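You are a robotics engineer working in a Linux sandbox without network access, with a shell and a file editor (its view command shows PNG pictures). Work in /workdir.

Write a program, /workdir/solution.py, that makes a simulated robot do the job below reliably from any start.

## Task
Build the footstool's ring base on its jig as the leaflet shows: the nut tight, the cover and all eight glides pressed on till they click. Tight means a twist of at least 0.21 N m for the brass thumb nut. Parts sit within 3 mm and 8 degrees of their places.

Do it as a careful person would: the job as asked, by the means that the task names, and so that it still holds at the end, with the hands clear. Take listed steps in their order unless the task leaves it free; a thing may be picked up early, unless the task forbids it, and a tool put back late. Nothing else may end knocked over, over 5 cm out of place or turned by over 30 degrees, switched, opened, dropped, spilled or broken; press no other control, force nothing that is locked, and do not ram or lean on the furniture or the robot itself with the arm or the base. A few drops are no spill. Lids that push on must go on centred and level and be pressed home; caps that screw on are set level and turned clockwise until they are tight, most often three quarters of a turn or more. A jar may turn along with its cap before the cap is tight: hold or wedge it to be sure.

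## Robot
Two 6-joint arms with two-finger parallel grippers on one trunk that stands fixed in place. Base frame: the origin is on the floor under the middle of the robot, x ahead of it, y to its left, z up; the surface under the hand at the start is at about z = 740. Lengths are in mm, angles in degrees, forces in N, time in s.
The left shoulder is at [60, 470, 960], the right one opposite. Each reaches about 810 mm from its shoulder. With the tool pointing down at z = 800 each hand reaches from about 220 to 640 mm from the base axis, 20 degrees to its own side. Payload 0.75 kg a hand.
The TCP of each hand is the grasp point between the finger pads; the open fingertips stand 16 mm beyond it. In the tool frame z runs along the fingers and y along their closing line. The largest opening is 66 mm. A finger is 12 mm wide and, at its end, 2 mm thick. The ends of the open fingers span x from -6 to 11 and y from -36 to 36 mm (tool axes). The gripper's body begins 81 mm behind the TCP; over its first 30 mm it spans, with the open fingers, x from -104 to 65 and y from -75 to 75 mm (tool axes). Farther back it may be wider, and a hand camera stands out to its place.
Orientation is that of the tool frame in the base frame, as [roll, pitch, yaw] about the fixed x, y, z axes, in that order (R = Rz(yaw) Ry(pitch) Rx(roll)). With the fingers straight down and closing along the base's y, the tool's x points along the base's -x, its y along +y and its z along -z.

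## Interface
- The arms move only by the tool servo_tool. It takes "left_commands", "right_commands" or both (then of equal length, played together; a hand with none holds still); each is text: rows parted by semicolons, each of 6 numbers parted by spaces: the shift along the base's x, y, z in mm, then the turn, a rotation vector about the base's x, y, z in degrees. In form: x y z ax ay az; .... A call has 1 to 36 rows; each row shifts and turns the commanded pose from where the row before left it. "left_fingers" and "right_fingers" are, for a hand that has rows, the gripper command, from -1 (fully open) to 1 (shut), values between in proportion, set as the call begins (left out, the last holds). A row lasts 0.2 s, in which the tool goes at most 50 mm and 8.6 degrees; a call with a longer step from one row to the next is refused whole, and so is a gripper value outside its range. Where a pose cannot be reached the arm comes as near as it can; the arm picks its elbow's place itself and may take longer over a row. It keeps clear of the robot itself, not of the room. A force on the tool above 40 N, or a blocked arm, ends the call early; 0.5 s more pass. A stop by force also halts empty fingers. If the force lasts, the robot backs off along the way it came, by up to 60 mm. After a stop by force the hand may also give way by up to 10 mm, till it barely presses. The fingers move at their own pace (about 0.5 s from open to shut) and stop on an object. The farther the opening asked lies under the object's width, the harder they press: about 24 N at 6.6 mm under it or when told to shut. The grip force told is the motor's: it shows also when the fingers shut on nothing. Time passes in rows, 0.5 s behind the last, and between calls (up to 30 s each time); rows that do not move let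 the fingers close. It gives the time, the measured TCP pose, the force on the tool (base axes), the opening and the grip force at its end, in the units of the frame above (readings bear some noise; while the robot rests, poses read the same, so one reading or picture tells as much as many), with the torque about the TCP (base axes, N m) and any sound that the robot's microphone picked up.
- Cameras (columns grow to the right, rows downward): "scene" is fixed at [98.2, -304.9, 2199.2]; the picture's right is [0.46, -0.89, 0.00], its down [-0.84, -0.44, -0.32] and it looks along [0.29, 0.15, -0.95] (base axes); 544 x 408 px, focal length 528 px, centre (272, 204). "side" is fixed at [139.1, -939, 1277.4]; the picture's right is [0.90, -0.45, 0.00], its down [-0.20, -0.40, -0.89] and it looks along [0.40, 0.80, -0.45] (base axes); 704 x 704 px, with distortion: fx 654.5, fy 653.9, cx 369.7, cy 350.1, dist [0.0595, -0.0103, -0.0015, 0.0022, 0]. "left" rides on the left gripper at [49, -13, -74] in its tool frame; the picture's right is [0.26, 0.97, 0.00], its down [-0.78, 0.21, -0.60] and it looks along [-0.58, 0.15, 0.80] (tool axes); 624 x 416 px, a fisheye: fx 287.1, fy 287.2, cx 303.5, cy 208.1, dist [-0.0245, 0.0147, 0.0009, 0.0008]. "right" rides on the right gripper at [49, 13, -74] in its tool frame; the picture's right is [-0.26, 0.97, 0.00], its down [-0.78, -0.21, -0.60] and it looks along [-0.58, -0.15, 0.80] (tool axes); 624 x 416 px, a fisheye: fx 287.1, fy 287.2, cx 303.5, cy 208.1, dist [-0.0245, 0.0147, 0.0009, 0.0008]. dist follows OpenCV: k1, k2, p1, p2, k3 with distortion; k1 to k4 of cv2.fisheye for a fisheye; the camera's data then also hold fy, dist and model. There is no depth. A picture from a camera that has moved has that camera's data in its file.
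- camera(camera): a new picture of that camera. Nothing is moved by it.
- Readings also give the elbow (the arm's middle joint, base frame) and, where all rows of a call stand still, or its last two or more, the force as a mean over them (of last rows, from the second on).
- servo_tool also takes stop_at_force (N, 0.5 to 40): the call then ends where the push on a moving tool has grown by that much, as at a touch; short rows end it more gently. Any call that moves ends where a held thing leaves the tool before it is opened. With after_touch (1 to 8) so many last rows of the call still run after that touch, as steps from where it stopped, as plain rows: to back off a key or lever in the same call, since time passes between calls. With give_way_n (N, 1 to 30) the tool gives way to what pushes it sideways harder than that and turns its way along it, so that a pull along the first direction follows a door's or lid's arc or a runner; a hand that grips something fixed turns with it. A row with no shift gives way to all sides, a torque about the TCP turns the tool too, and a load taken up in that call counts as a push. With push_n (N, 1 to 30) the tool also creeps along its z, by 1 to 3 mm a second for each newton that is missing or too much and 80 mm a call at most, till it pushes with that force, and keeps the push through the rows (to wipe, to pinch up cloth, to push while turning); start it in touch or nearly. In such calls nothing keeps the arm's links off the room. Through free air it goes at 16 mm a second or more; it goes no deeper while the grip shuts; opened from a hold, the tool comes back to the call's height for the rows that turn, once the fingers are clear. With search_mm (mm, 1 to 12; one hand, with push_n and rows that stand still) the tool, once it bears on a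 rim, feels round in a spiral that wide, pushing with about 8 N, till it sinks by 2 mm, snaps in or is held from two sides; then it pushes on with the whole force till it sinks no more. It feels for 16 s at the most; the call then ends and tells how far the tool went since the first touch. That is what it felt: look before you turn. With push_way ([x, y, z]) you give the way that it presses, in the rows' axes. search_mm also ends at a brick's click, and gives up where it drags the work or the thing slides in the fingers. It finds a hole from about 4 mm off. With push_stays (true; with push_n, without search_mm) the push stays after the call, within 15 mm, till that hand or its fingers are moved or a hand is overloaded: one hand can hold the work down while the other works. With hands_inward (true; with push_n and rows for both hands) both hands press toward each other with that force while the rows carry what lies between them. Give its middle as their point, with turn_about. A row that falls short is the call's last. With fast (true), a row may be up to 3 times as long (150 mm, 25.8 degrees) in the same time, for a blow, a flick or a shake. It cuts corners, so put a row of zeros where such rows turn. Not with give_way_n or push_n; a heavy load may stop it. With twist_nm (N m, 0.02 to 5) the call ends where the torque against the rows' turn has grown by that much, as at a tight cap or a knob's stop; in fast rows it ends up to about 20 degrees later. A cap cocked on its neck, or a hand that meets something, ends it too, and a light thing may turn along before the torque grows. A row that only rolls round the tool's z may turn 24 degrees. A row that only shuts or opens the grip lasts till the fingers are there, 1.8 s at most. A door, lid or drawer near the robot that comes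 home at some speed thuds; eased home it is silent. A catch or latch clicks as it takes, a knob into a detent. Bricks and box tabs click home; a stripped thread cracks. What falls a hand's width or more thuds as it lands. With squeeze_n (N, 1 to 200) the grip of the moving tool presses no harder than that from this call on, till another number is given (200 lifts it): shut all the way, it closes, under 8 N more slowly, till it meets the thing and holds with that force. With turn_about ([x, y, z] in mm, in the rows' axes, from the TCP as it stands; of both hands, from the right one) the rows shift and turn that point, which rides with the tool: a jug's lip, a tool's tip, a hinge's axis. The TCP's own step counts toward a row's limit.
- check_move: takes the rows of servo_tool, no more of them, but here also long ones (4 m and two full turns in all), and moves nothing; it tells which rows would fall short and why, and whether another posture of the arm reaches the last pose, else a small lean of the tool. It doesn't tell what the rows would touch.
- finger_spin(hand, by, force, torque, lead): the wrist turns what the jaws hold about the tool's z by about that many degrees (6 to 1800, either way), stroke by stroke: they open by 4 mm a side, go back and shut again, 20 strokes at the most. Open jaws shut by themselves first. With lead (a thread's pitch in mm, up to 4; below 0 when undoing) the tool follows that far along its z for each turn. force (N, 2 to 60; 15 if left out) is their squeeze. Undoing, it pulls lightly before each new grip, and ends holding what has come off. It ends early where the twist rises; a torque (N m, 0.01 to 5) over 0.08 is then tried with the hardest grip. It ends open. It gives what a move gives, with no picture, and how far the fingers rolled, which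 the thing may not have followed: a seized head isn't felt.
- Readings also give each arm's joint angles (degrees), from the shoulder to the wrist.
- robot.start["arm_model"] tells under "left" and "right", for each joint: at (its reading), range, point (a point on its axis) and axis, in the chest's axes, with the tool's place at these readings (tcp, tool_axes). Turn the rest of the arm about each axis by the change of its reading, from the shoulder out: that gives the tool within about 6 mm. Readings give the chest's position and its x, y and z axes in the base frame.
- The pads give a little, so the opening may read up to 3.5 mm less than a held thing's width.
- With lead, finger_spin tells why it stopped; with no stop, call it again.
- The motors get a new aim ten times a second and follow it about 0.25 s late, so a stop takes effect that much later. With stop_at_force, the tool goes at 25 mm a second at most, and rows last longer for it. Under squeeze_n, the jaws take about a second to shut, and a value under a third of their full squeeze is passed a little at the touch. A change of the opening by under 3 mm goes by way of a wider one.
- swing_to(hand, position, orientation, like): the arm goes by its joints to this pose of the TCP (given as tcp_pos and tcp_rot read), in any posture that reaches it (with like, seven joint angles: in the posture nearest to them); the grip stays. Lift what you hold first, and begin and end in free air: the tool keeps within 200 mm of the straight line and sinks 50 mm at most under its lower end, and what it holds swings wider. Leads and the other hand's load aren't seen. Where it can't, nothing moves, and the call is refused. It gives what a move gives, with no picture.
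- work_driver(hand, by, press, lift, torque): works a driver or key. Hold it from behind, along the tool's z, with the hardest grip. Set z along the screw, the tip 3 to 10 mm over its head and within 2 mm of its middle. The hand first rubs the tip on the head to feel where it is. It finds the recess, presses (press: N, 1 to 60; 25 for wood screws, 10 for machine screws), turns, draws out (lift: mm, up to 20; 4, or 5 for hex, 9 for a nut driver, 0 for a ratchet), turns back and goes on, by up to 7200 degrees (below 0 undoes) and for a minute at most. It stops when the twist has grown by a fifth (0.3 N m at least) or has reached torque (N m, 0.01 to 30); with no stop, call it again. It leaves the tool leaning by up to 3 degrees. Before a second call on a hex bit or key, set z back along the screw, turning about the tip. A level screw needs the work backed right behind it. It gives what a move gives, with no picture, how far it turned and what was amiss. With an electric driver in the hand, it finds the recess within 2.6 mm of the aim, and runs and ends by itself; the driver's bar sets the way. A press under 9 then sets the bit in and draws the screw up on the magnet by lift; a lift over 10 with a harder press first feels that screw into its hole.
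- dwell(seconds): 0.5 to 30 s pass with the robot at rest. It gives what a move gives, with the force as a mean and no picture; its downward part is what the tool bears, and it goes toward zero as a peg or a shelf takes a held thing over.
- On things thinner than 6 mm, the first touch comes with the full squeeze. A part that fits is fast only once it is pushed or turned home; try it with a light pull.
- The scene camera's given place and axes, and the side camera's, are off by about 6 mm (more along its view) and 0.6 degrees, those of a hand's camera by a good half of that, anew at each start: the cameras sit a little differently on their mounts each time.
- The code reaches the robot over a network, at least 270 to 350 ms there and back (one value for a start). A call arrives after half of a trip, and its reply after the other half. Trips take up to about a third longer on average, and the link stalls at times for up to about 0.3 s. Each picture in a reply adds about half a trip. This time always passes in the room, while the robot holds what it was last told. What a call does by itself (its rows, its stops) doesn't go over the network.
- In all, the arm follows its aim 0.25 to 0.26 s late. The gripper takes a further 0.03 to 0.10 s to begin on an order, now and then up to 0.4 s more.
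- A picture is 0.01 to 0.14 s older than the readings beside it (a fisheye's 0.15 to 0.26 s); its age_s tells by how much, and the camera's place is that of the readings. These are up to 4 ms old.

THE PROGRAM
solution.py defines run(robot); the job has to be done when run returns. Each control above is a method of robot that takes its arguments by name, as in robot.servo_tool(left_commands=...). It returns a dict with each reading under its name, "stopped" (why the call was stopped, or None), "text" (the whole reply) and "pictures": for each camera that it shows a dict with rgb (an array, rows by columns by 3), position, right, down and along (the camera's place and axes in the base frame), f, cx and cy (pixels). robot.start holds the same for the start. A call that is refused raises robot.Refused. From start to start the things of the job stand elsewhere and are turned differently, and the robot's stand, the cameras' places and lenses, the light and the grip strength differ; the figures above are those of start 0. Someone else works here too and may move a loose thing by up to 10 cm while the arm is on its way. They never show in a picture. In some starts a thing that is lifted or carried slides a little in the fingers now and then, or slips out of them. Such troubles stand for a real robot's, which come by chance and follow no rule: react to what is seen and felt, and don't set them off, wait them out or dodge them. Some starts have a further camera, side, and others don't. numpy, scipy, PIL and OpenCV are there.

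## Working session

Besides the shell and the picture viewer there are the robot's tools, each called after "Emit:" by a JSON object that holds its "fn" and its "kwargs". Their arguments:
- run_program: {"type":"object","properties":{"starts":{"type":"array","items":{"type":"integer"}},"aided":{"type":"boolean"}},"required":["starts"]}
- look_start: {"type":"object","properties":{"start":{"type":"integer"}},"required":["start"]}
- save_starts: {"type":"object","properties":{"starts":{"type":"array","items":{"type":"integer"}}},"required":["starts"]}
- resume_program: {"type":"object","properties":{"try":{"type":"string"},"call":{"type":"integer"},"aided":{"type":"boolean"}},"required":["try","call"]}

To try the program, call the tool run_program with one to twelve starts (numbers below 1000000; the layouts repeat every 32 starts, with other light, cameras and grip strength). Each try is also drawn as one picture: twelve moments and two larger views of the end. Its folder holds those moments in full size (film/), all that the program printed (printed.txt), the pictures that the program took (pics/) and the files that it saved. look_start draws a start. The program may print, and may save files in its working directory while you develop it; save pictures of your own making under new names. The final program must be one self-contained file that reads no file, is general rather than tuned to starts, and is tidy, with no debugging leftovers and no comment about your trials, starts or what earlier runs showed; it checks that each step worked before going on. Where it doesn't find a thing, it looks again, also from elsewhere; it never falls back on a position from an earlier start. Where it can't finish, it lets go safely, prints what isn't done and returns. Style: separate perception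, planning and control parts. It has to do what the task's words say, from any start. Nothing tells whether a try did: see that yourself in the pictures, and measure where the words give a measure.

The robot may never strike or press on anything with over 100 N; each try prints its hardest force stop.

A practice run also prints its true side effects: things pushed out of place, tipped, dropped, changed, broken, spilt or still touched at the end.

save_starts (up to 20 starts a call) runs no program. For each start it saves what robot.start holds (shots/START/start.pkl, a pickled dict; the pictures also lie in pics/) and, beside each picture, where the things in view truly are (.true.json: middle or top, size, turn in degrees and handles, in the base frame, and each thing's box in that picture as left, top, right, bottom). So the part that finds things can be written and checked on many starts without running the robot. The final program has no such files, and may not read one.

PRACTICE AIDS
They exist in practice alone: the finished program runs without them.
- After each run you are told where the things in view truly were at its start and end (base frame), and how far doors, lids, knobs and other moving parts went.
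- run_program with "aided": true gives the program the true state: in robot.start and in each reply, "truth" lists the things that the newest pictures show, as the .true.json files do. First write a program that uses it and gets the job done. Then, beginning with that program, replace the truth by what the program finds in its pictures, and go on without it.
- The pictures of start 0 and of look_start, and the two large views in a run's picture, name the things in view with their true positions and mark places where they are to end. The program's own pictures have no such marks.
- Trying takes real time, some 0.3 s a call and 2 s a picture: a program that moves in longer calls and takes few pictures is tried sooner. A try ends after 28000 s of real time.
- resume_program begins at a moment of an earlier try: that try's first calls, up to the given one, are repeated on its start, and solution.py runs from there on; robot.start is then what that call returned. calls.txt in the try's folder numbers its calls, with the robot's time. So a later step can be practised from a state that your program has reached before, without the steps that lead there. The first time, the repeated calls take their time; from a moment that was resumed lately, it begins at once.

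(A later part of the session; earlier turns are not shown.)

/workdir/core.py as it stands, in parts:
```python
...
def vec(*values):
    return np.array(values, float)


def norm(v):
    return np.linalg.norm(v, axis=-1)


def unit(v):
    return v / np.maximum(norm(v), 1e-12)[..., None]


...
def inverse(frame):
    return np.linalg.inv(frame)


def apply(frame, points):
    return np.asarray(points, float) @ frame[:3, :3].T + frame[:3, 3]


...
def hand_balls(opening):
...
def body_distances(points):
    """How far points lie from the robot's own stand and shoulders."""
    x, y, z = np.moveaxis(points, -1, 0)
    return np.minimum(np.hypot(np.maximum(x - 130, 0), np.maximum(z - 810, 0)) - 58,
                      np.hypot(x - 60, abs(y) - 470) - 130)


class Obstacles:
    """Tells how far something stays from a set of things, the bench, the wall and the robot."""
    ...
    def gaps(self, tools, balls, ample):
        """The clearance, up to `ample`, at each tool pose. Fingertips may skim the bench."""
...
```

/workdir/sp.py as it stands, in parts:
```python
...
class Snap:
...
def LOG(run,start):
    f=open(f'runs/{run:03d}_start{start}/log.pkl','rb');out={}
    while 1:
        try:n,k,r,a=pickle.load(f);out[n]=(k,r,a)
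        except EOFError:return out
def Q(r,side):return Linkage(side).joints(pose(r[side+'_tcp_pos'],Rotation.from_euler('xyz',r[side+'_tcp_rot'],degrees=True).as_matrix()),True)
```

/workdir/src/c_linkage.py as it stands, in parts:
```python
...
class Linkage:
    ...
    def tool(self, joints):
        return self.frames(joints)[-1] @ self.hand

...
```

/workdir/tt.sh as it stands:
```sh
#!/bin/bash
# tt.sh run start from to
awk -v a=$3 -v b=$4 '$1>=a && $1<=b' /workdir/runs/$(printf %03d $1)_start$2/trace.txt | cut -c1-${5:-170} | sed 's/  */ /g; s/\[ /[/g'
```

Emit:
{"fn": "run_program", "kwargs": {"starts": [4,7,15,16,18,19,26,31], "aided": true}}

```text
start 4: the program ran to its end; ended at 1547 s after 684 calls; force stops 0; side effects: none; picture: runs/030_start4/film.png
truly, at the start (base frame, mm): stool leg middle [336.0, 283.0, 749.0], turned -97.0 degrees; stool leg middle [658.0, 345.0, 754.0], turned -5.0 degrees; stool leg middle [513.0, 324.0, 782.0], turned -91.0 degrees; stool leg middle [607.0, 236.0, 755.0], turned -140.0 degrees; stool hub middle [631.0, -193.0, 783.0], turned 123.0 degrees; clamp disc middle [597.0, -331.0, 759.0], turned -90.0 degrees; brass thumb nut middle [542.0, -258.0, 755.0], turned -136.0 degrees; hub cover middle [750.0, -240.0, 750.0], turned 11.0 degrees; ring glide middle [400.0, -326.0, 756.0], turned 110.0 degrees; ring glide middle [742.0, -366.0, 747.0], turned 104.0 degrees; ring glide middle [383.0, -255.0, 756.0], turned -172.0 degrees; ring glide middle [556.0, -153.0, 752.0], turned -152.0 degrees; ring glide middle [525.0, -448.0, 747.0], turned -170.0 degrees; ring glide middle [473.0, -438.0, 747.0], turned -175.0 degrees; ring glide middle [396.0, -434.0, 747.0], turned -95.0 degrees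; ring glide middle [338.0, -240.0, 747.0], turned -73.0 degrees
truly, at the end (base frame, mm): stool leg middle [572.0, 92.0, 820.0], turned 47.0 degrees; stool leg middle [576.0, -28.0, 820.0], turned -43.0 degrees; stool leg middle [454.0, 88.0, 820.0], turned 137.0 degrees; stool leg middle [457.0, -32.0, 820.0], turned -133.0 degrees; stool hub middle [515.0, 30.0, 789.0], turned 90.0 degrees; clamp disc middle [515.0, 31.0, 809.0], turned 32.0 degrees; brass thumb nut middle [515.0, 30.0, 819.0], turned -173.0 degrees; hub cover middle [515.0, 30.0, 824.0], turned 19.0 degrees; ring glide middle [370.0, 25.0, 853.0], turned 24.0 degrees; ring glide middle [660.0, 35.0, 853.0], turned 169.0 degrees; ring glide middle [416.0, -76.0, 853.0], turned 172.0 degrees; ring glide middle [614.0, 136.0, 853.0], turned -35.0 degrees; ring glide middle [510.0, 175.0, 853.0], turned -143.0 degrees; ring glide middle [409.0, 129.0, 853.0], turned -41.0 degrees; ring glide middle [621.0, -69.0, 853.0], turned -133.0 degrees; ring glide middle [519.0, -115.0, 853.0], turned -143.0 degrees
DONE 684 calls 126 pics 153 cpu (0.32, 2171) ['53:the leg slipped out of the fingers', '163:the leg slipped out of the fingers', "273:a thumb nut doesn't lie as it did", "281:a thumb nut doesn't lie as it did", "576:a glide doesn't lie as it did"]

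start 7: the program ran to its end; ended at 1678 s after 733 calls; force stops 0; side effects: none; picture: runs/030_start7/film.png
truly, at the start (base frame, mm): stool leg middle [349.0, 367.0, 754.0], turned -51.0 degrees; stool leg middle [457.0, 331.0, 782.0], turned -93.0 degrees; stool leg middle [517.0, 328.0, 782.0], turned -93.0 degrees; stool leg middle [656.0, 375.0, 755.0], turned 23.0 degrees; stool hub middle [791.0, -322.0, 774.0], turned 164.0 degrees; clamp disc middle [597.0, -331.0, 759.0], turned -90.0 degrees; brass thumb nut middle [433.0, -344.0, 755.0], turned 74.0 degrees; hub cover middle [655.0, -424.0, 750.0], turned 100.0 degrees; ring glide middle [608.0, -161.0, 751.0], turned -1.0 degrees; ring glide middle [515.0, -218.0, 756.0], turned -133.0 degrees; ring glide middle [317.0, -264.0, 747.0], turned -134.0 degrees; ring glide middle [300.0, -62.0, 747.0], turned 84.0 degrees; ring glide middle [530.0, -453.0, 747.0], turned -165.0 degrees; ring glide middle [327.0, -373.0, 747.0], turned -68.0 degrees; ring glide middle [386.0, -433.0, 747.0], turned -110.0 degrees; ring glide middle [711.0, -290.0, 747.0], turned 1.0 degrees
truly, at the end (base frame, mm): stool leg middle [573.0, -32.0, 820.0], turned -43.0 degrees; stool leg middle [453.0, 85.0, 820.0], turned 137.0 degrees; stool leg middle [572.0, 87.0, 820.0], turned 46.0 degrees; stool leg middle [455.0, -34.0, 820.0], turned -134.0 degrees; stool hub middle [513.0, 27.0, 789.0], turned 90.0 degrees; clamp disc middle [514.0, 26.0, 809.0], turned 30.0 degrees; brass thumb nut middle [513.0, 27.0, 819.0], turned -32.0 degrees; hub cover middle [513.0, 27.0, 824.0], turned 168.0 degrees; ring glide middle [511.0, 171.0, 853.0], turned 1.0 degrees; ring glide middle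 [618.0, -74.0, 853.0], turned -142.0 degrees; ring glide middle [516.0, -118.0, 853.0], turned 95.0 degrees; ring glide middle [413.0, -78.0, 853.0], turned -24.0 degrees; ring glide middle [614.0, 131.0, 853.0], turned 37.0 degrees; ring glide middle [369.0, 24.0, 853.0], turned -176.0 degrees; ring glide middle [409.0, 127.0, 853.0], turned -113.0 degrees; ring glide middle [658.0, 29.0, 853.0], turned -11.0 degrees
DONE 733 calls 122 pics 146 cpu (0.3, 2181) ['225:the left arm was at the end of its reach', '251:felt', '289:felt', '317:felt', '460:felt', '555:the fingers missed the glide']

start 15: the program ran to its end; ended at 1555 s after 689 calls; force stops 0; side effects: none; picture: runs/030_start15/film.png
truly, at the start (base frame, mm): stool leg middle [413.0, 354.0, 782.0], turned -74.0 degrees; stool leg middle [636.0, 353.0, 749.0], turned -90.0 degrees; stool leg middle [525.0, 325.0, 782.0], turned -91.0 degrees; stool leg middle [585.0, 325.0, 782.0], turned -91.0 degrees; stool hub middle [770.0, -298.0, 774.0], turned 107.0 degrees; clamp disc middle [597.0, -331.0, 759.0], turned -90.0 degrees; brass thumb nut middle [475.0, -456.0, 746.0], turned 104.0 degrees; hub cover middle [563.0, -404.0, 755.0], turned 25.0 degrees; ring glide middle [479.0, -225.0, 756.0], turned 104.0 degrees; ring glide middle [317.0, -360.0, 747.0], turned -75.0 degrees; ring glide middle [606.0, -179.0, 756.0], turned 48.0 degrees; ring glide middle [453.0, -328.0, 756.0], turned 77.0 degrees; ring glide middle [404.0, -412.0, 747.0], turned 63.0 degrees; ring glide middle [317.0, -144.0, 747.0], turned 91.0 degrees; ring glide middle [499.0, -402.0, 747.0], turned -114.0 degrees; ring glide middle [557.0, -250.0, 756.0], turned 158.0 degrees
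truly, at the end (base frame, mm): stool leg middle [575.0, -29.0, 820.0], turned -43.0 degrees; stool leg middle [456.0, -32.0, 820.0], turned -133.0 degrees; stool leg middle [452.0, 87.0, 820.0], turned 138.0 degrees; stool leg middle [571.0, 91.0, 820.0], turned 47.0 degrees; stool hub middle [514.0, 29.0, 789.0], turned -180.0 degrees; clamp disc middle [514.0, 30.0, 809.0], turned 33.0 degrees; brass thumb nut middle [514.0, 29.0, 819.0], turned 5.0 degrees; hub cover middle [514.0, 29.0, 824.0], turned 136.0 degrees; ring glide middle [620.0, -70.0, 853.0], turned 133.0 degrees; ring glide middle [519.0, -116.0, 853.0], turned 64.0 degrees; ring glide middle [659.0, 34.0, 853.0], turned 74.0 degrees; ring glide middle [369.0, 24.0, 853.0], turned -68.0 degrees; ring glide middle [408.0, 128.0, 853.0], turned -109.0 degrees; ring glide middle [415.0, -77.0, 853.0], turned 30.0 degrees; ring glide middle [509.0, 174.0, 853.0], turned 50.0 degrees; ring glide middle [613.0, 135.0, 853.0], turned 40.0 degrees
DONE 689 calls 112 pics 123 cpu (0.29, 2206) ['134:felt', '149:the leg slipped out of the fingers', "199:a leg isn't where it was", '475:felt']

start 16: the program ran to its end; ended at 1320 s after 584 calls; force stops 0; side effects: none; picture: runs/030_start16/film.png
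truly, at the start (base frame, mm): stool leg middle [288.0, 441.0, 749.0], turned 70.0 degrees; stool leg middle [382.0, 463.0, 753.0], turned -97.0 degrees; stool leg middle [611.0, 336.0, 749.0], turned -80.0 degrees; stool leg middle [529.0, 373.0, 782.0], turned -90.0 degrees; stool hub middle [547.0, -181.0, 783.0], turned -90.0 degrees; clamp disc middle [547.0, -281.0, 759.0], turned -90.0 degrees; brass thumb nut middle [272.0, -295.0, 746.0], turned 134.0 degrees; hub cover middle [463.0, -315.0, 759.0], turned -94.0 degrees; ring glide middle [472.0, -170.0, 756.0], turned -162.0 degrees; ring glide middle [275.0, -169.0, 747.0], turned 34.0 degrees; ring glide middle [450.0, -422.0, 747.0], turned 82.0 degrees; ring glide middle [626.0, -369.0, 747.0], turned -117.0 degrees; ring glide middle [299.0, -125.0, 752.0], turned -135.0 degrees; ring glide middle [365.0, -289.0, 756.0], turned -156.0 degrees; ring glide middle [418.0, -136.0, 756.0], turned 65.0 degrees; ring glide middle [685.0, -227.0, 747.0], turned 73.0 degrees
truly, at the end (base frame, mm): stool leg middle [524.0, 134.0, 820.0], turned 46.0 degrees; stool leg middle [404.0, 14.0, 820.0], turned -134.0 degrees; stool leg middle [523.0, 15.0, 820.0], turned -44.0 degrees; stool leg middle [405.0, 134.0, 820.0], turned 136.0 degrees; stool hub middle [464.0, 74.0, 789.0], turned -1.0 degrees; clamp disc middle [463.0, 75.0, 809.0], turned -32.0 degrees; brass thumb nut middle [464.0, 74.0, 819.0], turned -31.0 degrees; hub cover middle [464.0, 74.0, 824.0], turned -2.0 degrees; ring glide middle [567.0, -28.0, 853.0], turned 162.0 degrees; ring glide middle [319.0, 74.0, 853.0], turned -136.0 degrees; ring glide middle [464.0, 219.0, 853.0], turned 24.0 degrees; ring glide middle [361.0, 177.0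, 853.0], turned -7.0 degrees; ring glide middle [609.0, 74.0, 853.0], turned 13.0 degrees; ring glide middle [361.0, -28.0, 853.0], turned 3.0 degrees; ring glide middle [464.0, -71.0, 853.0], turned 78.0 degrees; ring glide middle [566.0, 177.0, 853.0], turned 153.0 degrees
DONE 584 calls 97 pics 98 cpu (0.28, 2181) ["178:a thumb nut doesn't lie as it did", "188:a thumb nut isn't where it was", '209:felt']

start 18: the program ran to its end; ended at 1336 s after 558 calls; force stops 0; side effects: none; picture: runs/030_start18/film.png
truly, at the start (base frame, mm): stool leg middle [307.0, 461.0, 755.0], turned 109.0 degrees; stool leg middle [409.0, 423.0, 782.0], turned -90.0 degrees; stool leg middle [466.0, 482.0, 759.0], turned 97.0 degrees; stool leg middle [591.0, 421.0, 749.0], turned -79.0 degrees; stool hub middle [538.0, -103.0, 783.0], turned -171.0 degrees; clamp disc middle [547.0, -231.0, 759.0], turned -90.0 degrees; brass thumb nut middle [484.0, -178.0, 755.0], turned -145.0 degrees; hub cover middle [318.0, -79.0, 757.0], turned -69.0 degrees; ring glide middle [439.0, -371.0, 747.0], turned 34.0 degrees; ring glide middle [544.0, -169.0, 756.0], turned 2.0 degrees; ring glide middle [268.0, 14.0, 747.0], turned -127.0 degrees; ring glide middle [266.0, -61.0, 747.0], turned 75.0 degrees; ring glide middle [292.0, -232.0, 747.0], turned 124.0 degrees; ring glide middle [301.0, -157.0, 752.0], turned -101.0 degrees; ring glide middle [310.0, -319.0, 747.0], turned -144.0 degrees; ring glide middle [425.0, -249.0, 756.0], turned -70.0 degrees
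truly, at the end (base frame, mm): stool leg middle [404.0, 64.0, 820.0], turned -135.0 degrees; stool leg middle [405.0, 184.0, 820.0], turned 136.0 degrees; stool leg middle [524.0, 183.0, 820.0], turned 45.0 degrees; stool leg middle [523.0, 64.0, 820.0], turned -44.0 degrees; stool hub middle [464.0, 124.0, 789.0], turned 178.0 degrees; clamp disc middle [464.0, 124.0, 809.0], turned 0.0 degrees; brass thumb nut middle [464.0, 124.0, 819.0], turned -44.0 degrees; hub cover middle [464.0, 124.0, 824.0], turned 83.0 degrees; ring glide middle [609.0, 124.0, 853.0], turned 12.0 degrees; ring glide middle [464.0, 269.0, 853.0], turned 77.0 degrees; ring glide middle [319.0, 124.0, 853.0], turned 136.0 degrees; ring glide middle [361.0, 227.0, 853.0], turned -87.0 degrees; ring glide middle [464.0, -21.0, 853.0], turned 26.0 degrees; ring glide middle [567.0, 227.0, 853.0], turned 45.0 degrees; ring glide middle [361.0, 21.0, 853.0], turned 41.0 degrees; ring glide middle [567.0, 21.0, 853.0], turned 25.0 degrees
DONE 558 calls 105 pics 112 cpu (0.28, 2165) ['60:felt', '193:the thumb nut slipped out of the fingers', "199:a thumb nut isn't where it was", '221:felt', "467:a glide doesn't lie as it did", "501:a glide isn't where it was"]

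start 19: the program ran to its end; ended at 1617 s after 718 calls; force stops 0; side effects: none; picture: runs/030_start19/film.png
truly, at the start (base frame, mm): stool leg middle [331.0, 260.0, 750.0], turned 161.0 degrees; stool leg middle [402.0, 431.0, 759.0], turned 88.0 degrees; stool leg middle [490.0, 469.0, 753.0], turned -88.0 degrees; stool leg middle [602.0, 396.0, 752.0], turned 97.0 degrees; stool hub middle [462.0, -182.0, 783.0], turned -3.0 degrees; clamp disc middle [547.0, -281.0, 759.0], turned -90.0 degrees; brass thumb nut middle [689.0, -262.0, 746.0], turned -111.0 degrees; hub cover middle [489.0, -406.0, 750.0], turned -111.0 degrees; ring glide middle [266.0, -110.0, 747.0], turned -29.0 degrees; ring glide middle [280.0, -161.0, 747.0], turned 11.0 degrees; ring glide middle [626.0, -175.0, 747.0], turned 171.0 degrees; ring glide middle [653.0, -318.0, 747.0], turned -77.0 degrees; ring glide middle [629.0, -246.0, 747.0], turned -43.0 degrees; ring glide middle [325.0, -248.0, 756.0], turned -85.0 degrees; ring glide middle [562.0, -179.0, 756.0], turned 152.0 degrees; ring glide middle [359.0, -115.0, 747.0], turned -93.0 degrees
truly, at the end (base frame, mm): stool leg middle [524.0, 134.0, 820.0], turned 45.0 degrees; stool leg middle [404.0, 15.0, 820.0], turned -135.0 degrees; stool leg middle [405.0, 134.0, 820.0], turned 135.0 degrees; stool leg middle [523.0, 14.0, 820.0], turned -45.0 degrees; stool hub middle [464.0, 74.0, 789.0], turned 88.0 degrees; clamp disc middle [464.0, 75.0, 809.0], turned -16.0 degrees; brass thumb nut middle [464.0, 74.0, 819.0], turned -60.0 degrees; hub cover middle [464.0, 74.0, 824.0], turned -34.0 degrees; ring glide middle [464.0, -71.0, 853.0], turned -112.0 degrees; ring glide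 middle [319.0, 74.0, 853.0], turned -162.0 degrees; ring glide middle [464.0, 219.0, 853.0], turned 81.0 degrees; ring glide middle [609.0, 74.0, 853.0], turned -7.0 degrees; ring glide middle [566.0, 177.0, 853.0], turned -148.0 degrees; ring glide middle [361.0, -28.0, 853.0], turned 94.0 degrees; ring glide middle [567.0, -28.0, 853.0], turned -124.0 degrees; ring glide middle [361.0, 177.0, 853.0], turned 143.0 degrees
DONE 718 calls 104 pics 126 cpu (0.27, 2180) ['128:the leg has turned in the fingers', '201:felt']

start 26: the program ran to its end; ended at 480 s after 203 calls; force stops 0; side effects: rb jig was pushed out of place; rb leg1 is still touched; picture: runs/030_start26/film.png
truly, at the start (base frame, mm): stool leg middle [428.0, 333.0, 782.0], turned -108.0 degrees; stool leg middle [623.0, 401.0, 757.0], turned -52.0 degrees; stool leg middle [519.0, 323.0, 782.0], turned -90.0 degrees; stool leg middle [672.0, 310.0, 752.0], turned 159.0 degrees; stool hub middle [657.0, -242.0, 780.0], turned 61.0 degrees; clamp disc middle [597.0, -331.0, 759.0], turned -90.0 degrees; brass thumb nut middle [461.0, -285.0, 755.0], turned -34.0 degrees; hub cover middle [362.0, -246.0, 759.0], turned -164.0 degrees; ring glide middle [592.0, -467.0, 747.0], turned 42.0 degrees; ring glide middle [442.0, -217.0, 756.0], turned 39.0 degrees; ring glide middle [335.0, -380.0, 747.0], turned -21.0 degrees; ring glide middle [437.0, -409.0, 747.0], turned -130.0 degrees; ring glide middle [673.0, -336.0, 747.0], turned 168.0 degrees; ring glide middle [532.0, -380.0, 756.0], turned 115.0 degrees; ring glide middle [384.0, -414.0, 747.0], turned 22.0 degrees; ring glide middle [657.0, -412.0, 747.0], turned 158.0 degrees
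truly, at the end (base frame, mm): stool leg middle [395.0, 112.0, 820.0], turned 135.0 degrees; stool leg middle [327.0, 474.0, 982.0], turned 3.0 degrees; stool leg middle [513.0, 113.0, 820.0], turned 46.0 degrees; stool leg middle [397.0, -7.0, 820.0], turned -135.0 degrees; stool hub middle [456.0, 54.0, 789.0], turned 91.0 degrees; clamp disc middle [597.0, -331.0, 759.0], turned -90.0 degrees; brass thumb nut middle [461.0, -285.0, 755.0], turned -34.0 degrees; hub cover middle [362.0, -246.0, 759.0], turned -164.0 degrees; ring glide middle [592.0, -467.0, 747.0], turned 42.0 degrees; ring glide middle [442.0, -217.0, 756.0], turned 39.0 degrees; ring glide middle [335.0, -380.0, 747.0], turned -21.0 degrees; ring glide middle [437.0, -409.0, 747.0], turned -130.0 degrees; ring glide middle [673.0, -336.0, 747.0], turned 168.0 degrees; ring glide middle [532.0, -380.0, 756.0], turned 115.0 degrees; ring glide middle [384.0, -414.0, 747.0], turned 22.0 degrees; ring glide middle [657.0, -412.0, 747.0], turned 158.0 degrees
GAVE UP at 6 Not done: the held part laid down, as the right arm has no clear way.
Not done: the jig back in its place, as the right arm has no clear way.
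203 calls 43 pics 73 cpu None ['174:the leg has turned in the fingers', '200:the right arm was stopped in row 5 (right hand): the arm was block', '200:the right arm has no clear way', '200:the right arm has no clear way', '200:the right arm has no clear way', '200:the right arm has no clear way', '200:the right arm has no clear way', '200:the right arm has no clear way', '200:the right arm has no clear way', '200:the right arm has no clear way', '200:the right arm has no clear way', '200:the right arm has no clear way']

start 31: the program ran to its end; ended at 1396 s after 634 calls; force stops 0; side effects: none; picture: runs/030_start31/film.png
truly, at the start (base frame, mm): stool leg middle [467.0, 324.0, 782.0], turned -81.0 degrees; stool leg middle [667.0, 348.0, 751.0], turned 62.0 degrees; stool leg middle [524.0, 313.0, 782.0], turned -90.0 degrees; stool leg middle [583.0, 349.0, 763.0], turned -92.0 degrees; stool hub middle [454.0, -442.0, 774.0], turned -11.0 degrees; clamp disc middle [597.0, -331.0, 759.0], turned -90.0 degrees; brass thumb nut middle [319.0, -262.0, 746.0], turned -157.0 degrees; hub cover middle [559.0, -191.0, 759.0], turned 104.0 degrees; ring glide middle [563.0, -458.0, 747.0], turned -129.0 degrees; ring glide middle [698.0, -327.0, 747.0], turned 79.0 degrees; ring glide middle [542.0, -269.0, 756.0], turned -109.0 degrees; ring glide middle [380.0, -361.0, 756.0], turned 159.0 degrees; ring glide middle [617.0, -227.0, 756.0], turned -167.0 degrees; ring glide middle [387.0, -467.0, 747.0], turned -50.0 degrees; ring glide middle [318.0, -339.0, 747.0], turned 25.0 degrees; ring glide middle [374.0, -420.0, 747.0], turned 179.0 degrees
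truly, at the end (base frame, mm): stool leg middle [453.0, 87.0, 820.0], turned 138.0 degrees; stool leg middle [575.0, -28.0, 820.0], turned -42.0 degrees; stool leg middle [571.0, 91.0, 820.0], turned 48.0 degrees; stool leg middle [456.0, -32.0, 820.0], turned -132.0 degrees; stool hub middle [514.0, 30.0, 789.0], turned -89.0 degrees; clamp disc middle [514.0, 30.0, 809.0], turned -132.0 degrees; brass thumb nut middle [514.0, 30.0, 819.0], turned -2.0 degrees; hub cover middle [514.0, 30.0, 824.0], turned 84.0 degrees; ring glide middle [659.0, 35.0, 853.0], turned -154.0 degrees; ring glide middle [613.0, 136.0, 853.0], turned -91.0 degrees; ring glide middle [408.0, 128.0, 853.0], turned -1.0 degrees; ring glide middle [415.0, -77.0, 853.0], turned 149.0 degrees; ring glide middle [509.0, 174.0, 853.0], turned -66.0 degrees; ring glide middle [620.0, -69.0, 853.0], turned -174.0 degrees; ring glide middle [519.0, -115.0, 853.0], turned -69.0 degrees; ring glide middle [369.0, 24.0, 853.0], turned 126.0 degrees
DONE 634 calls 94 pics 105 cpu (0.35, 2187) ['381:felt']
```

```bash
cd /workdir && ./tt.sh 30 26 150 203 260 | grep -v "track leg" | uniq | head -40; cat > t.py <<'E'
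from sp import *
L=LOG(30,26)
for n in range(186,204):
    if n in L:
        k,r,a=L[n];side='left' if 'left_commands' in k else 'right';print(n,side,len(k.get(side+'_commands','').split(';')),r[side+'_tcp_pos'],r[side+'_joint angles'],r[side+'_width'],r[side+'_contact_force'],r['stopped'] and r['stopped'][:60])
E
python3 - < t.py
```

```text
150 gripped 16.6 29.1 [-0.2 -0.8 -0.6 0.2 0.1 -0.2]
151 put left [-71.7 15.1 55.3] 0 19
154 in hand True | true [-116. -28. 109.] t3 y-134.0 err [0.5 -0.1 1.8] tilt 2
154 track jig 0.75 0.76 n335 [-0.4 -0.1 1.2 -0. -0.1 -0. ]
155 at [1.3 0.8 30.2] aim [0. 0. 31.] [-8.1 15. -1. ]
156 at [1.4 1.2 25.1] aim [0. 0. 26.] [-7.9 14.3 -1.4]
157 at [0.6 0.6 22.9] aim [0. 0. 22.] [5.4 -9.6 -2.8]
158 at [0.1 -0.4 0.8] aim [0. 0. -1.] [0.4 1.2 3.2]
158 inserted [0.1 -0.4 0.8 -0.1 0. -0.2] 16 [59. 59. 38. -13. 86. -71.]
162 track jig 0.77 0.77 n366 [0.1 0.3 0.9 -0. -0. 0.1]
162 sits 1 True [0.7 0.5 0.2] | true [-117. -31. 80.] t0 y-135.0 err [0.5 0.5 1. ] tilt 0
162 STEP 6 a leg onto its pins
162 CARRY leg [107.4 377.3 18.5] 96 True
164 confirmed | true [109. 377. 17.] t95 y-52.0 err [1.3 -1. 1.3] tilt 96
164 grip left leg 13 20.0 9.0 [6. 55. 59. 3. 56. -21.]
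170 gripped 8.7 29.4 [1.5 0. 0.7 0. -0.4 -0.1]
171 hand over left [34. 56. 68. 122. 107. 159.]
174 in hand True | true [-99. -25. 268.] t28 y170.0 err [-5.4 -2.6 7.1] tilt 28
174 TROUBLE hand_over the leg has turned in the fingers
174 CARRY leg [-104.4 -27.6 275.1] 28 False
174 hand over left [31. 39. 74. 86. 84. 138.]
176 in hand True | true [-95. -20. 270.] t46 y167.0 err [-8. -4.7 0.1] tilt 46
178 grip right leg 79 27.4 9.0 [28. 48. 52. 83. 87. -29.]
184 gripped 8.1 29.0 [-0.4 1.4 -0.3 0.4 0.2 0.3]
187 hand over right [66. 65. 66. -135. 118. 160.]
190 in hand True | true [-106. -31. 275.] t68 y-9.0 err [-1.8 1.8 -0.6] tilt 66
192 grip left leg 72 27.4 16.4 [45. 16. 101. 134. 17. -64.]
198 gripped 16.5 28.7 [-0.1 -0.1 -0.4 -0.1 0. 0.1]
200 !! None stopped in row 5 (right hand): the arm was blocked; the commanded pose is now the measured one []
200 TROUBLE move the right arm was stopped in row 5 (right hand): the arm was blocked; the commanded pose is now the measured one
200 lay down
200 TROUBLE lay_down the right arm has no clear way
200 lay down
200 TROUBLE lay_down the right arm has no clear way
200 lay down
200 TROUBLE lay_down the right arm has no clear way
200 lay down
200 TROUBLE lay_down the right arm has no clear way
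200 lay down
200 TROUBLE lay_down the right arm has no clear way
186 left 5 [424.9, 61.2, 1028.7] [27.0, 37.7, 0.0, 74.0, 84.6, 87.4, 138.2] 27.6 [9.3, -5.7, -2.5] None
187 left 25 [369.6, 469.3, 992.9] [-0.2, -7.8, 0.0, 111.7, 0.5, 76.0, 0.5] 65.8 [5.3, -0.7, 0.1] None
188 right 36 [467.0, -108.5, 1123.8] [61.4, 42.8, 0.0, 65.0, -109.5, 102.3, 127.9] 8.1 [2.0, 3.3, 2.5] None
189 right 15 [386.8, -29.9, 990.1] [66.4, 65.4, 0.0, 65.7, -135.3, 118.4, 160.1] 8.0 [-4.7, -9.5, 5.6] None
191 left 17 [427.3, 58.1, 1052.0] [44.0, 7.6, 0.0, 110.8, 134.7, 16.9, -63.7] 65.8 [-3.1, 5.3, -0.2] None
193 left 1 [427.6, 57.9, 1051.8] [44.2, 7.6, 0.0, 110.7, 135.9, 16.5, -65.2] 27.5 [-3.7, 3.9, 0.0] None
194 left 6 [442.4, 36.5, 1045.2] [44.5, 12.7, 0.0, 105.4, 135.4, 17.0, -65.3] 27.5 [-4.2, 5.4, 0.1] None
195 left 4 [446.5, 29.9, 1040.8] [44.5, 14.3, 0.0, 103.8, 134.3, 17.3, -64.1] 27.5 [-6.1, 5.4, 0.4] None
196 left 4 [451.1, 26.1, 1039.1] [44.6, 15.4, 0.0, 102.5, 134.2, 17.0, -63.9] 27.5 [-4.1, 6.3, 0.8] None
197 left 4 [453.6, 20.4, 1037.6] [44.9, 16.6, 0.0, 101.3, 135.0, 16.9, -64.6] 27.5 [-4.5, 6.4, 0.4] None
198 left 3 [453.7, 20.1, 1037.7] [44.9, 16.6, 0.0, 101.2, 135.2, 16.9, -64.7] 16.5 [-4.1, 6.1, 1.4] None
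199 right 3 [386.6, -29.6, 990.0] [66.5, 65.5, 0.0, 65.4, -135.2, 118.5, 160.6] 27.0 [-0.6, -2.3, 2.2] None
200 right 6 [367.1, -23.3, 968.7] [68.6, 68.7, 0.0, 63.7, -134.2, 120.7, 160.6] 27.0 [2.7, 6.1, -5.4] stopped in row 5 (right hand): the arm was blocked; the comm
201 left 18 [368.5, 472.3, 992.4] [-0.6, -8.0, 0.0, 112.1, 0.2, 75.8, -0.8] 16.5 [0.9, 0.0, 2.1] None
202 right 36 [373.1, -472.3, 1007.5] [0.0, -8.5, 0.0, 109.7, -0.6, 77.7, -0.2] 66.0 [1.4, 0.5, 3.3] None
203 right 3 [372.8, -472.8, 1001.2] [-0.1, -8.2, 0.0, 110.6, -0.6, 76.6, -0.2] 66.0 [0.5, 0.6, 2.4] None
```

View /workdir/runs/030_start26/film.png

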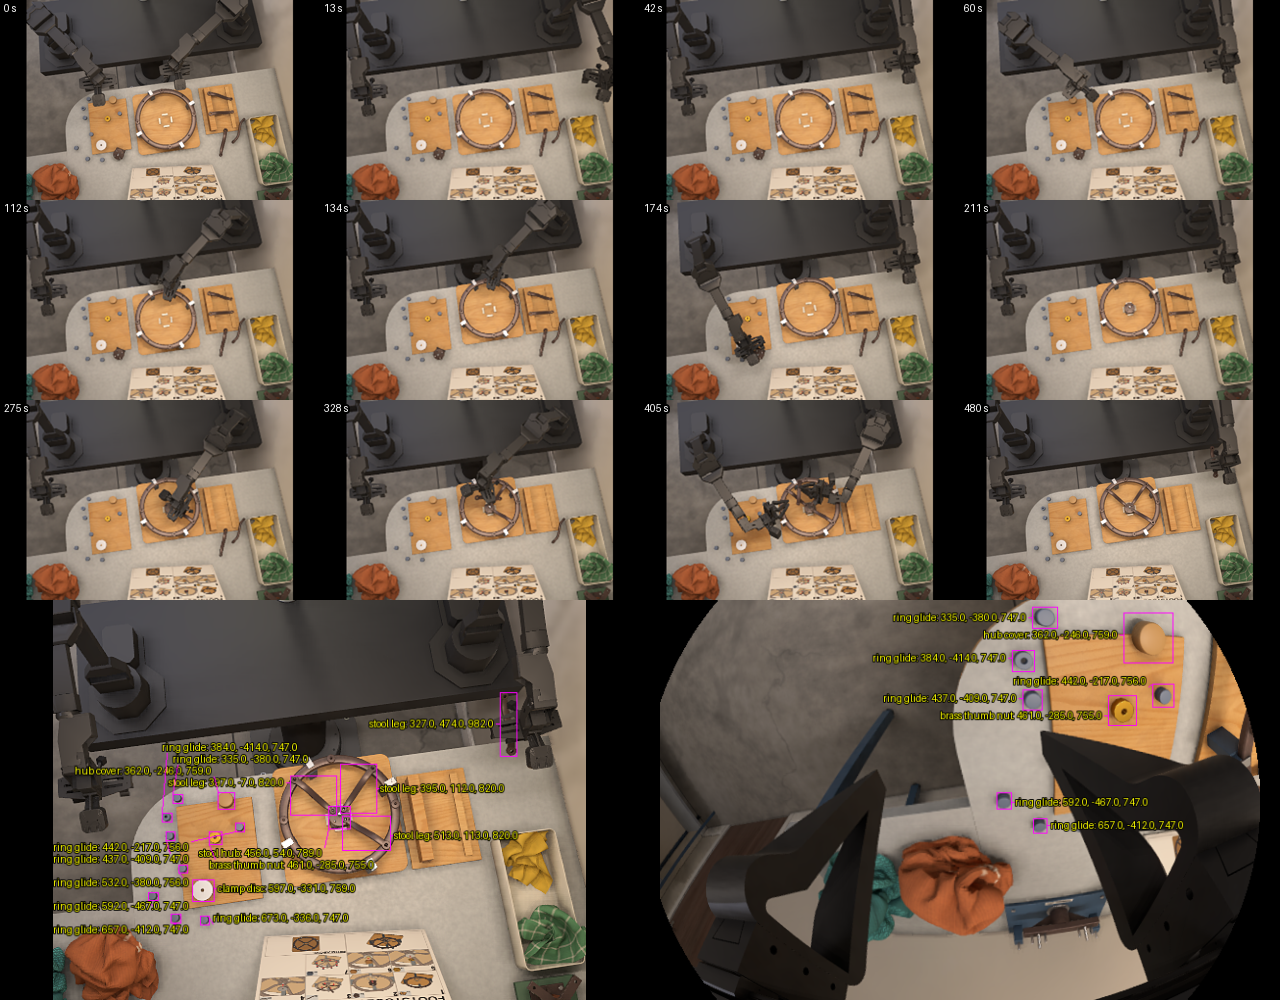

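```bash
cd /workdir && cat src/c_linkage.py && cat > t.py <<'E'
from sp import *
L=LOG(30,26);s=Snap(30,26,192);K=s.links['right']
for n in (189,200):
    q=Q(L[n][1],'right');T=K.tool(q);el=vec(*L[n][1]['right_elbow']);W=(T@inverse(K.hand))[:3,3]
    b=hand_balls(27);c=apply(T,b[:,:3]);print(q,'wrist',W,'elbow',el,'dir',T[:3,2])
    print('body',(body_distances(c)-b[:,3]).min(),'things',Obstacles(s.B.fixtures+s.B.fitted).gaps(T[None],b,99))
    u=unit(el-W);d=c-W;t=d@u;r=norm(d-t[:,None]*u)-b[:,3];m=(t>25)&(b[:,2]>-150);print('forearm',r[m].min(),b[m][r[m].argmin()],t[m][r[m].argmin()])
import re
H=[]
for f in glob.glob('runs/0[23]*/trace.txt'):
    T=open(f).read().split('\n')
    for i,l in enumerate(T):
        if '  hand over' in l:
            g=[x for x in T[i+1:i+45] if ' grip ' in x or 'TROUBLE' in x][:1]
            print(f[5:17],re.sub(' +',' ',l),re.sub(' +',' ',g[0])[:70] if g else '')
E
python3 - < t.py | tail -50
```

```text
# ======================================================================================
# Kinematics
# ======================================================================================

class Linkage:
    """Where one arm's tool is for given joint readings, and the other way round.

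    `errors` holds what the readings miss: the zeros of the six joints, the shoulder's
    shift and lean, the lengths of the two long links, and a step of the tool."""

    SPREAD = np.r_[1.2, 1.2, 1.2, 2.5, 2.5, 2.5, 7, 5, 4, 0.4, 0.7, 1.5, 1.5,
                   0.7, 0.7, 0.7, 0.25, 0.25, 0.25]
    LOW = vec(-50, -60, 24, -160, 10, -168)
    HIGH = vec(100, 69.3, 160, 160, 121, 168)
    SWEEP = vec(9, 9, 6, 3, 3.5, 1.5)  # about how far the hand moves for a degree of each joint
    CRANK = np.degrees(np.arctan2(60, 300))

    def __init__(self, side, errors=None):
        self.side, self.sign = side, 1 if side == "right" else -1
        self.errors = e = np.zeros(len(self.SPREAD)) if errors is None else errors
        self.shoulder = pose(vec(60, -470 * self.sign, 960) + e[6:9], rot([e[9], e[10], 0]))
        self.upper, self.fore = np.hypot(60, 300) + e[11], 300 + e[12]
        self.hand = nudged(pose(199.7 * UP), e[13:19])

    def frames(self, joints):
        """The frames behind the six joints."""
        q = joints + self.errors[:6]
        elbow = self.upper * vec(sind(self.CRANK), 0, cosd(self.CRANK))
        offsets = (0 * UP, 0 * UP, elbow, self.fore * UP, 0 * UP, 0 * UP)
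        links = [pose(at, rot(axis * a)) for at, axis, a in zip(offsets, self.axes(), q)]
        return np.array(list(itertools.accumulate([self.shoulder] + links, np.matmul))[1:])

    def axes(self):
        roll = self.sign * UP
        return np.array([roll, EY, EY, roll, EY, roll])

    def tool(self, joints):
        return self.frames(joints)[-1] @ self.hand

    def jacobian(self, joints, point):
        """The step of a point that rides on the tool, for one degree of each joint."""
        frames = self.frames(joints)
        axes = np.einsum("nij,nj->ni", frames[:, :3, :3], self.axes())
        return np.c_[np.radians(np.cross(axes, point - frames[:, :3, 3])), axes].T

    def joints(self, tools, nearest=False):
        """The readings that give one tool pose or many; where it is too far, NaN or the nearest."""
        wrists = inverse(self.shoulder) @ tools @ inverse(self.hand)
        x, y, z = np.moveaxis(wrists[..., :3, 3], -1, 0)
        upper, fore = self.upper, self.fore
        cosine = (x * x + y * y + z * z - upper ** 2 - fore ** 2) / (2 * upper * fore)
        bend = np.arccos(np.where(np.abs(cosine) <= 1, cosine, 1 if nearest else np.nan))
        swing = np.arctan2(y, x)
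        lean = (np.arctan2(np.hypot(x, y), z)
                - np.arctan2(fore * np.sin(bend), upper + fore * np.cos(bend)))
        a, b, c = np.moveaxis(wrists[..., :3, :3], (-2, -1), (0, 1))
        a, b = np.cos(swing) * a + np.sin(swing) * b, np.cos(swing) * b - np.sin(swing) * a
        slope = lean + bend
        a, c = np.cos(slope) * a - np.sin(slope) * c, np.cos(slope) * c + np.sin(slope) * a
        angles = (self.sign * swing, lean, bend, self.sign * np.arctan2(b[2], a[2]),
                  np.arccos(np.clip(c[2], -1, 1)), self.sign * np.arctan2(c[1], -c[0]))
        crank = vec(0, -self.CRANK, self.CRANK, 0, 0, 0)
        return np.degrees(np.stack(angles, -1)) + crank - self.errors[:6]

    def allows(self, joints, leeway=0):
        return ((joints > self.LOW - leeway) & (joints < self.HIGH + leeway)).all(-1)

    def reach(self, points):
        return norm(points[..., :2] - self.shoulder[:2, 3])

    def outward(self, point):
        """The heading from the shoulder to a point."""
        return heading(point[:2] - self.shoulder[:2, 3])


def pointing(position, yaw, pitch=0, spin=0):
    """A tool pose: fingers down, closing across `yaw`, then pitched toward `yaw`."""
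    return pose(position, rot(UP * yaw) @ rot(EY * (180 - pitch)) @ rot(UP * spin))
[  66.42   65.36   65.7  -135.29  118.47  160.11] wrist [262.01  17.06 830.49] elbow [ 177.5 -197.3 1030.5] dir [ 0.57 -0.13  0.81]
body 30.27186049287627 things [1.14]
forearm 23.041975190186285 [ -84.    0. -115.   24.] 109.04128359416801
[  68.61   68.62   63.72 -134.18  120.79  160.67] wrist [243.15  23.3  808.33] elbow [ 171.1 -191.3 1014.9] dir [ 0.56 -0.13  0.82]
body 9.973719145509818 things [9.97]
forearm 18.702566414350144 [ -84.    0. -115.   24.] 110.81263366279981
027_start10/ 265 hand over left [ 40. 24. 111. 126. 61. 113.] 269 grip right leg 91 27.4 16.4 [ 35. 29. 100. 121. 58. 119.]
028_start14/ 182 hand over left [ 41. 30. 112. 143. 73. 100.] 186 grip right leg 80 27.4 16.4 [ 40. 22. 102. 114. 42. -58.]
025_start8/t 131 hand over left [ 34. 51. 79. 128. 99. -111.] 135 grip right leg 129 27.4 [ 39. 54. 87. 133. 106. 121.]
025_start8/t 144 hand over right [ 48. 14. 116. 144. 31. 74.] 146 TROUBLE hand_over the leg has turned in the fingers
025_start8/t 146 hand over right [ 49. 13. 114. 137. 23. 87.] 150 grip left leg 40 27.4 [54. 21. 78. -7. 43. 87.]
027_start0/t 208 hand over left [ 31. 64. 37. 107. 97. -90.] 212 grip right leg 111 27.4 16.4 [ 33. 67. 42. 106. 104. 115.]
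030_start26/ 171 hand over left [ 34. 56. 68. 122. 107. 159.] 174 TROUBLE hand_over the leg has turned in the fingers
030_start26/ 174 hand over left [ 31. 39. 74. 86. 84. 138.] 178 grip right leg 79 27.4 9.0 [ 28. 48. 52. 83. 87. -29.]
030_start26/ 187 hand over right [ 66. 65. 66. -135. 118. 160.] 192 grip left leg 72 27.4 16.4 [ 45. 16. 101. 134. 17. -64.]
029_start10/ 217 hand over left [ 39. 26. 111. 128. 66. 110.] 221 grip right leg 96 27.4 16.4 [ 35. 30. 101. 126. 63. 112.]
030_start15/ 228 hand over left [ 30. 49. 60. 94. 91. -149.] 233 grip right leg 107 27.4 9.0 [ 28. 54. 67. 108. 101. 85.]
030_start15/ 242 hand over right [ 29. 40. 56. 75. 87. -135.] 246 grip left leg 72 27.4 16.4 [ 31. 43. 62. 78. 82. -80.]
028_start0/t 211 hand over left [ 30. 55. 50. 101. 96. -120.] 215 grip right leg 103 27.4 16.4 [ 32. 60. 56. 97. 102. 96.]
028_start0/t 226 hand over right [ 38. 41. 100. 126. 83. 72.] 230 grip left leg 65 27.4 16.4 [ 35. 25. 78. 71. 53. -48.]
028_start0/t 239 hand over left [ 30. 45. 56. 82. 78. -37.] 243 grip right leg 80 27.4 16.4 [ 33. 36. 80. 84. 76. 128.]
025_start5/t 173 hand over left [34. 45. 51. 65. 92. -7.] 177 grip right leg 94 27.4 [ 30. 59. 43. 89. 93. -36.]
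025_start5/t 186 hand over right [ 47. 19. 77. 12. 53. 127.] 190 grip left leg 32 27.4 [ 46. 24. 69. 17. 58. -49.]
030_start19/ 112 hand over left [ 33. 30. 85. 80. 71. -48.] 116 grip right leg 95 27.4 9.0 [ 28. 43. 76. 102. 81. -53.]
030_start19/ 125 hand over right [ 60. 52. 96. -154. 109. -145.] 128 TROUBLE hand_over the leg has turned in the fingers
030_start19/ 128 hand over right [ 61. 50. 98. -150. 105. -147.] 132 grip left leg 53 27.4 16.4 [ 59. 14. 93. -45. 30. -43.]
030_start19/ 162 hand over left [ 34. 56. 66. 112. 102. 156.] 167 grip right leg 81 27.4 16.4 [27. 46. 61. 83. 87. 7.]
030_start19/ 176 hand over right [ 37. 27. 65. 39. 70. 123.] 180 grip left leg 40 27.4 16.4 [ 41. 29. 66. 36. 66. -54.]
028_start21/ 132 hand over left [ 37. 40. 53. 54. 81. 160.] 134 TROUBLE hand_over the leg has turned in the fingers
028_start21/ 134 hand over left [ 38. 29. 74. 58. 60. 155.] 138 grip right leg 40 27.4 16.4 [38. 36. 50. 33. 76. 39.]
028_start20/ 177 hand over left [ 44. 29. 64. 17. 72. 125.] 181 grip right leg 27 27.4 16.4 [ 46. 27. 59. 18. 73. -39.]
028_start20/ 211 hand over left [ 44. 21. 72. 17. 64. 135.] 215 grip right leg 32 27.4 16.4 [ 46. 26. 67. 21. 61. -61.]
029_start21/ 171 hand over left [ 40. 42. 97. 141. 86. -101.] 172 TROUBLE hand_over the leg slipped out of the fingers
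029_start21/ 201 hand over left [ 40. 33. 104. 144. 71. -78.] 205 grip right leg 106 27.4 9.0 [ 46. 30. 116. 151. 76. 79.]
029_start21/ 214 hand over right [ 30. 46. 55. 80. 94. -142.] 219 TROUBLE hand_over the left hand didn't see the leg
030_start7/t 204 hand over left [ 40. 33. 105. 147. 70. -76.] 208 grip right leg 91 27.4 9.0 [ 43. 21. 117. 145. 56. 93.]
030_start7/t 217 hand over right [ 57. 11. 94. -18. 31. -134.] 223 grip left leg 76 27.4 16.4 [ 53. 15. 111. -181. 19. -88.]
030_start7/t 225 hand over right [ 57. 13. 90. -19. 38. -129.] 231 grip left leg 74 27.4 16.4 [ 50. 16. 108. 152. 17. -62.]
```

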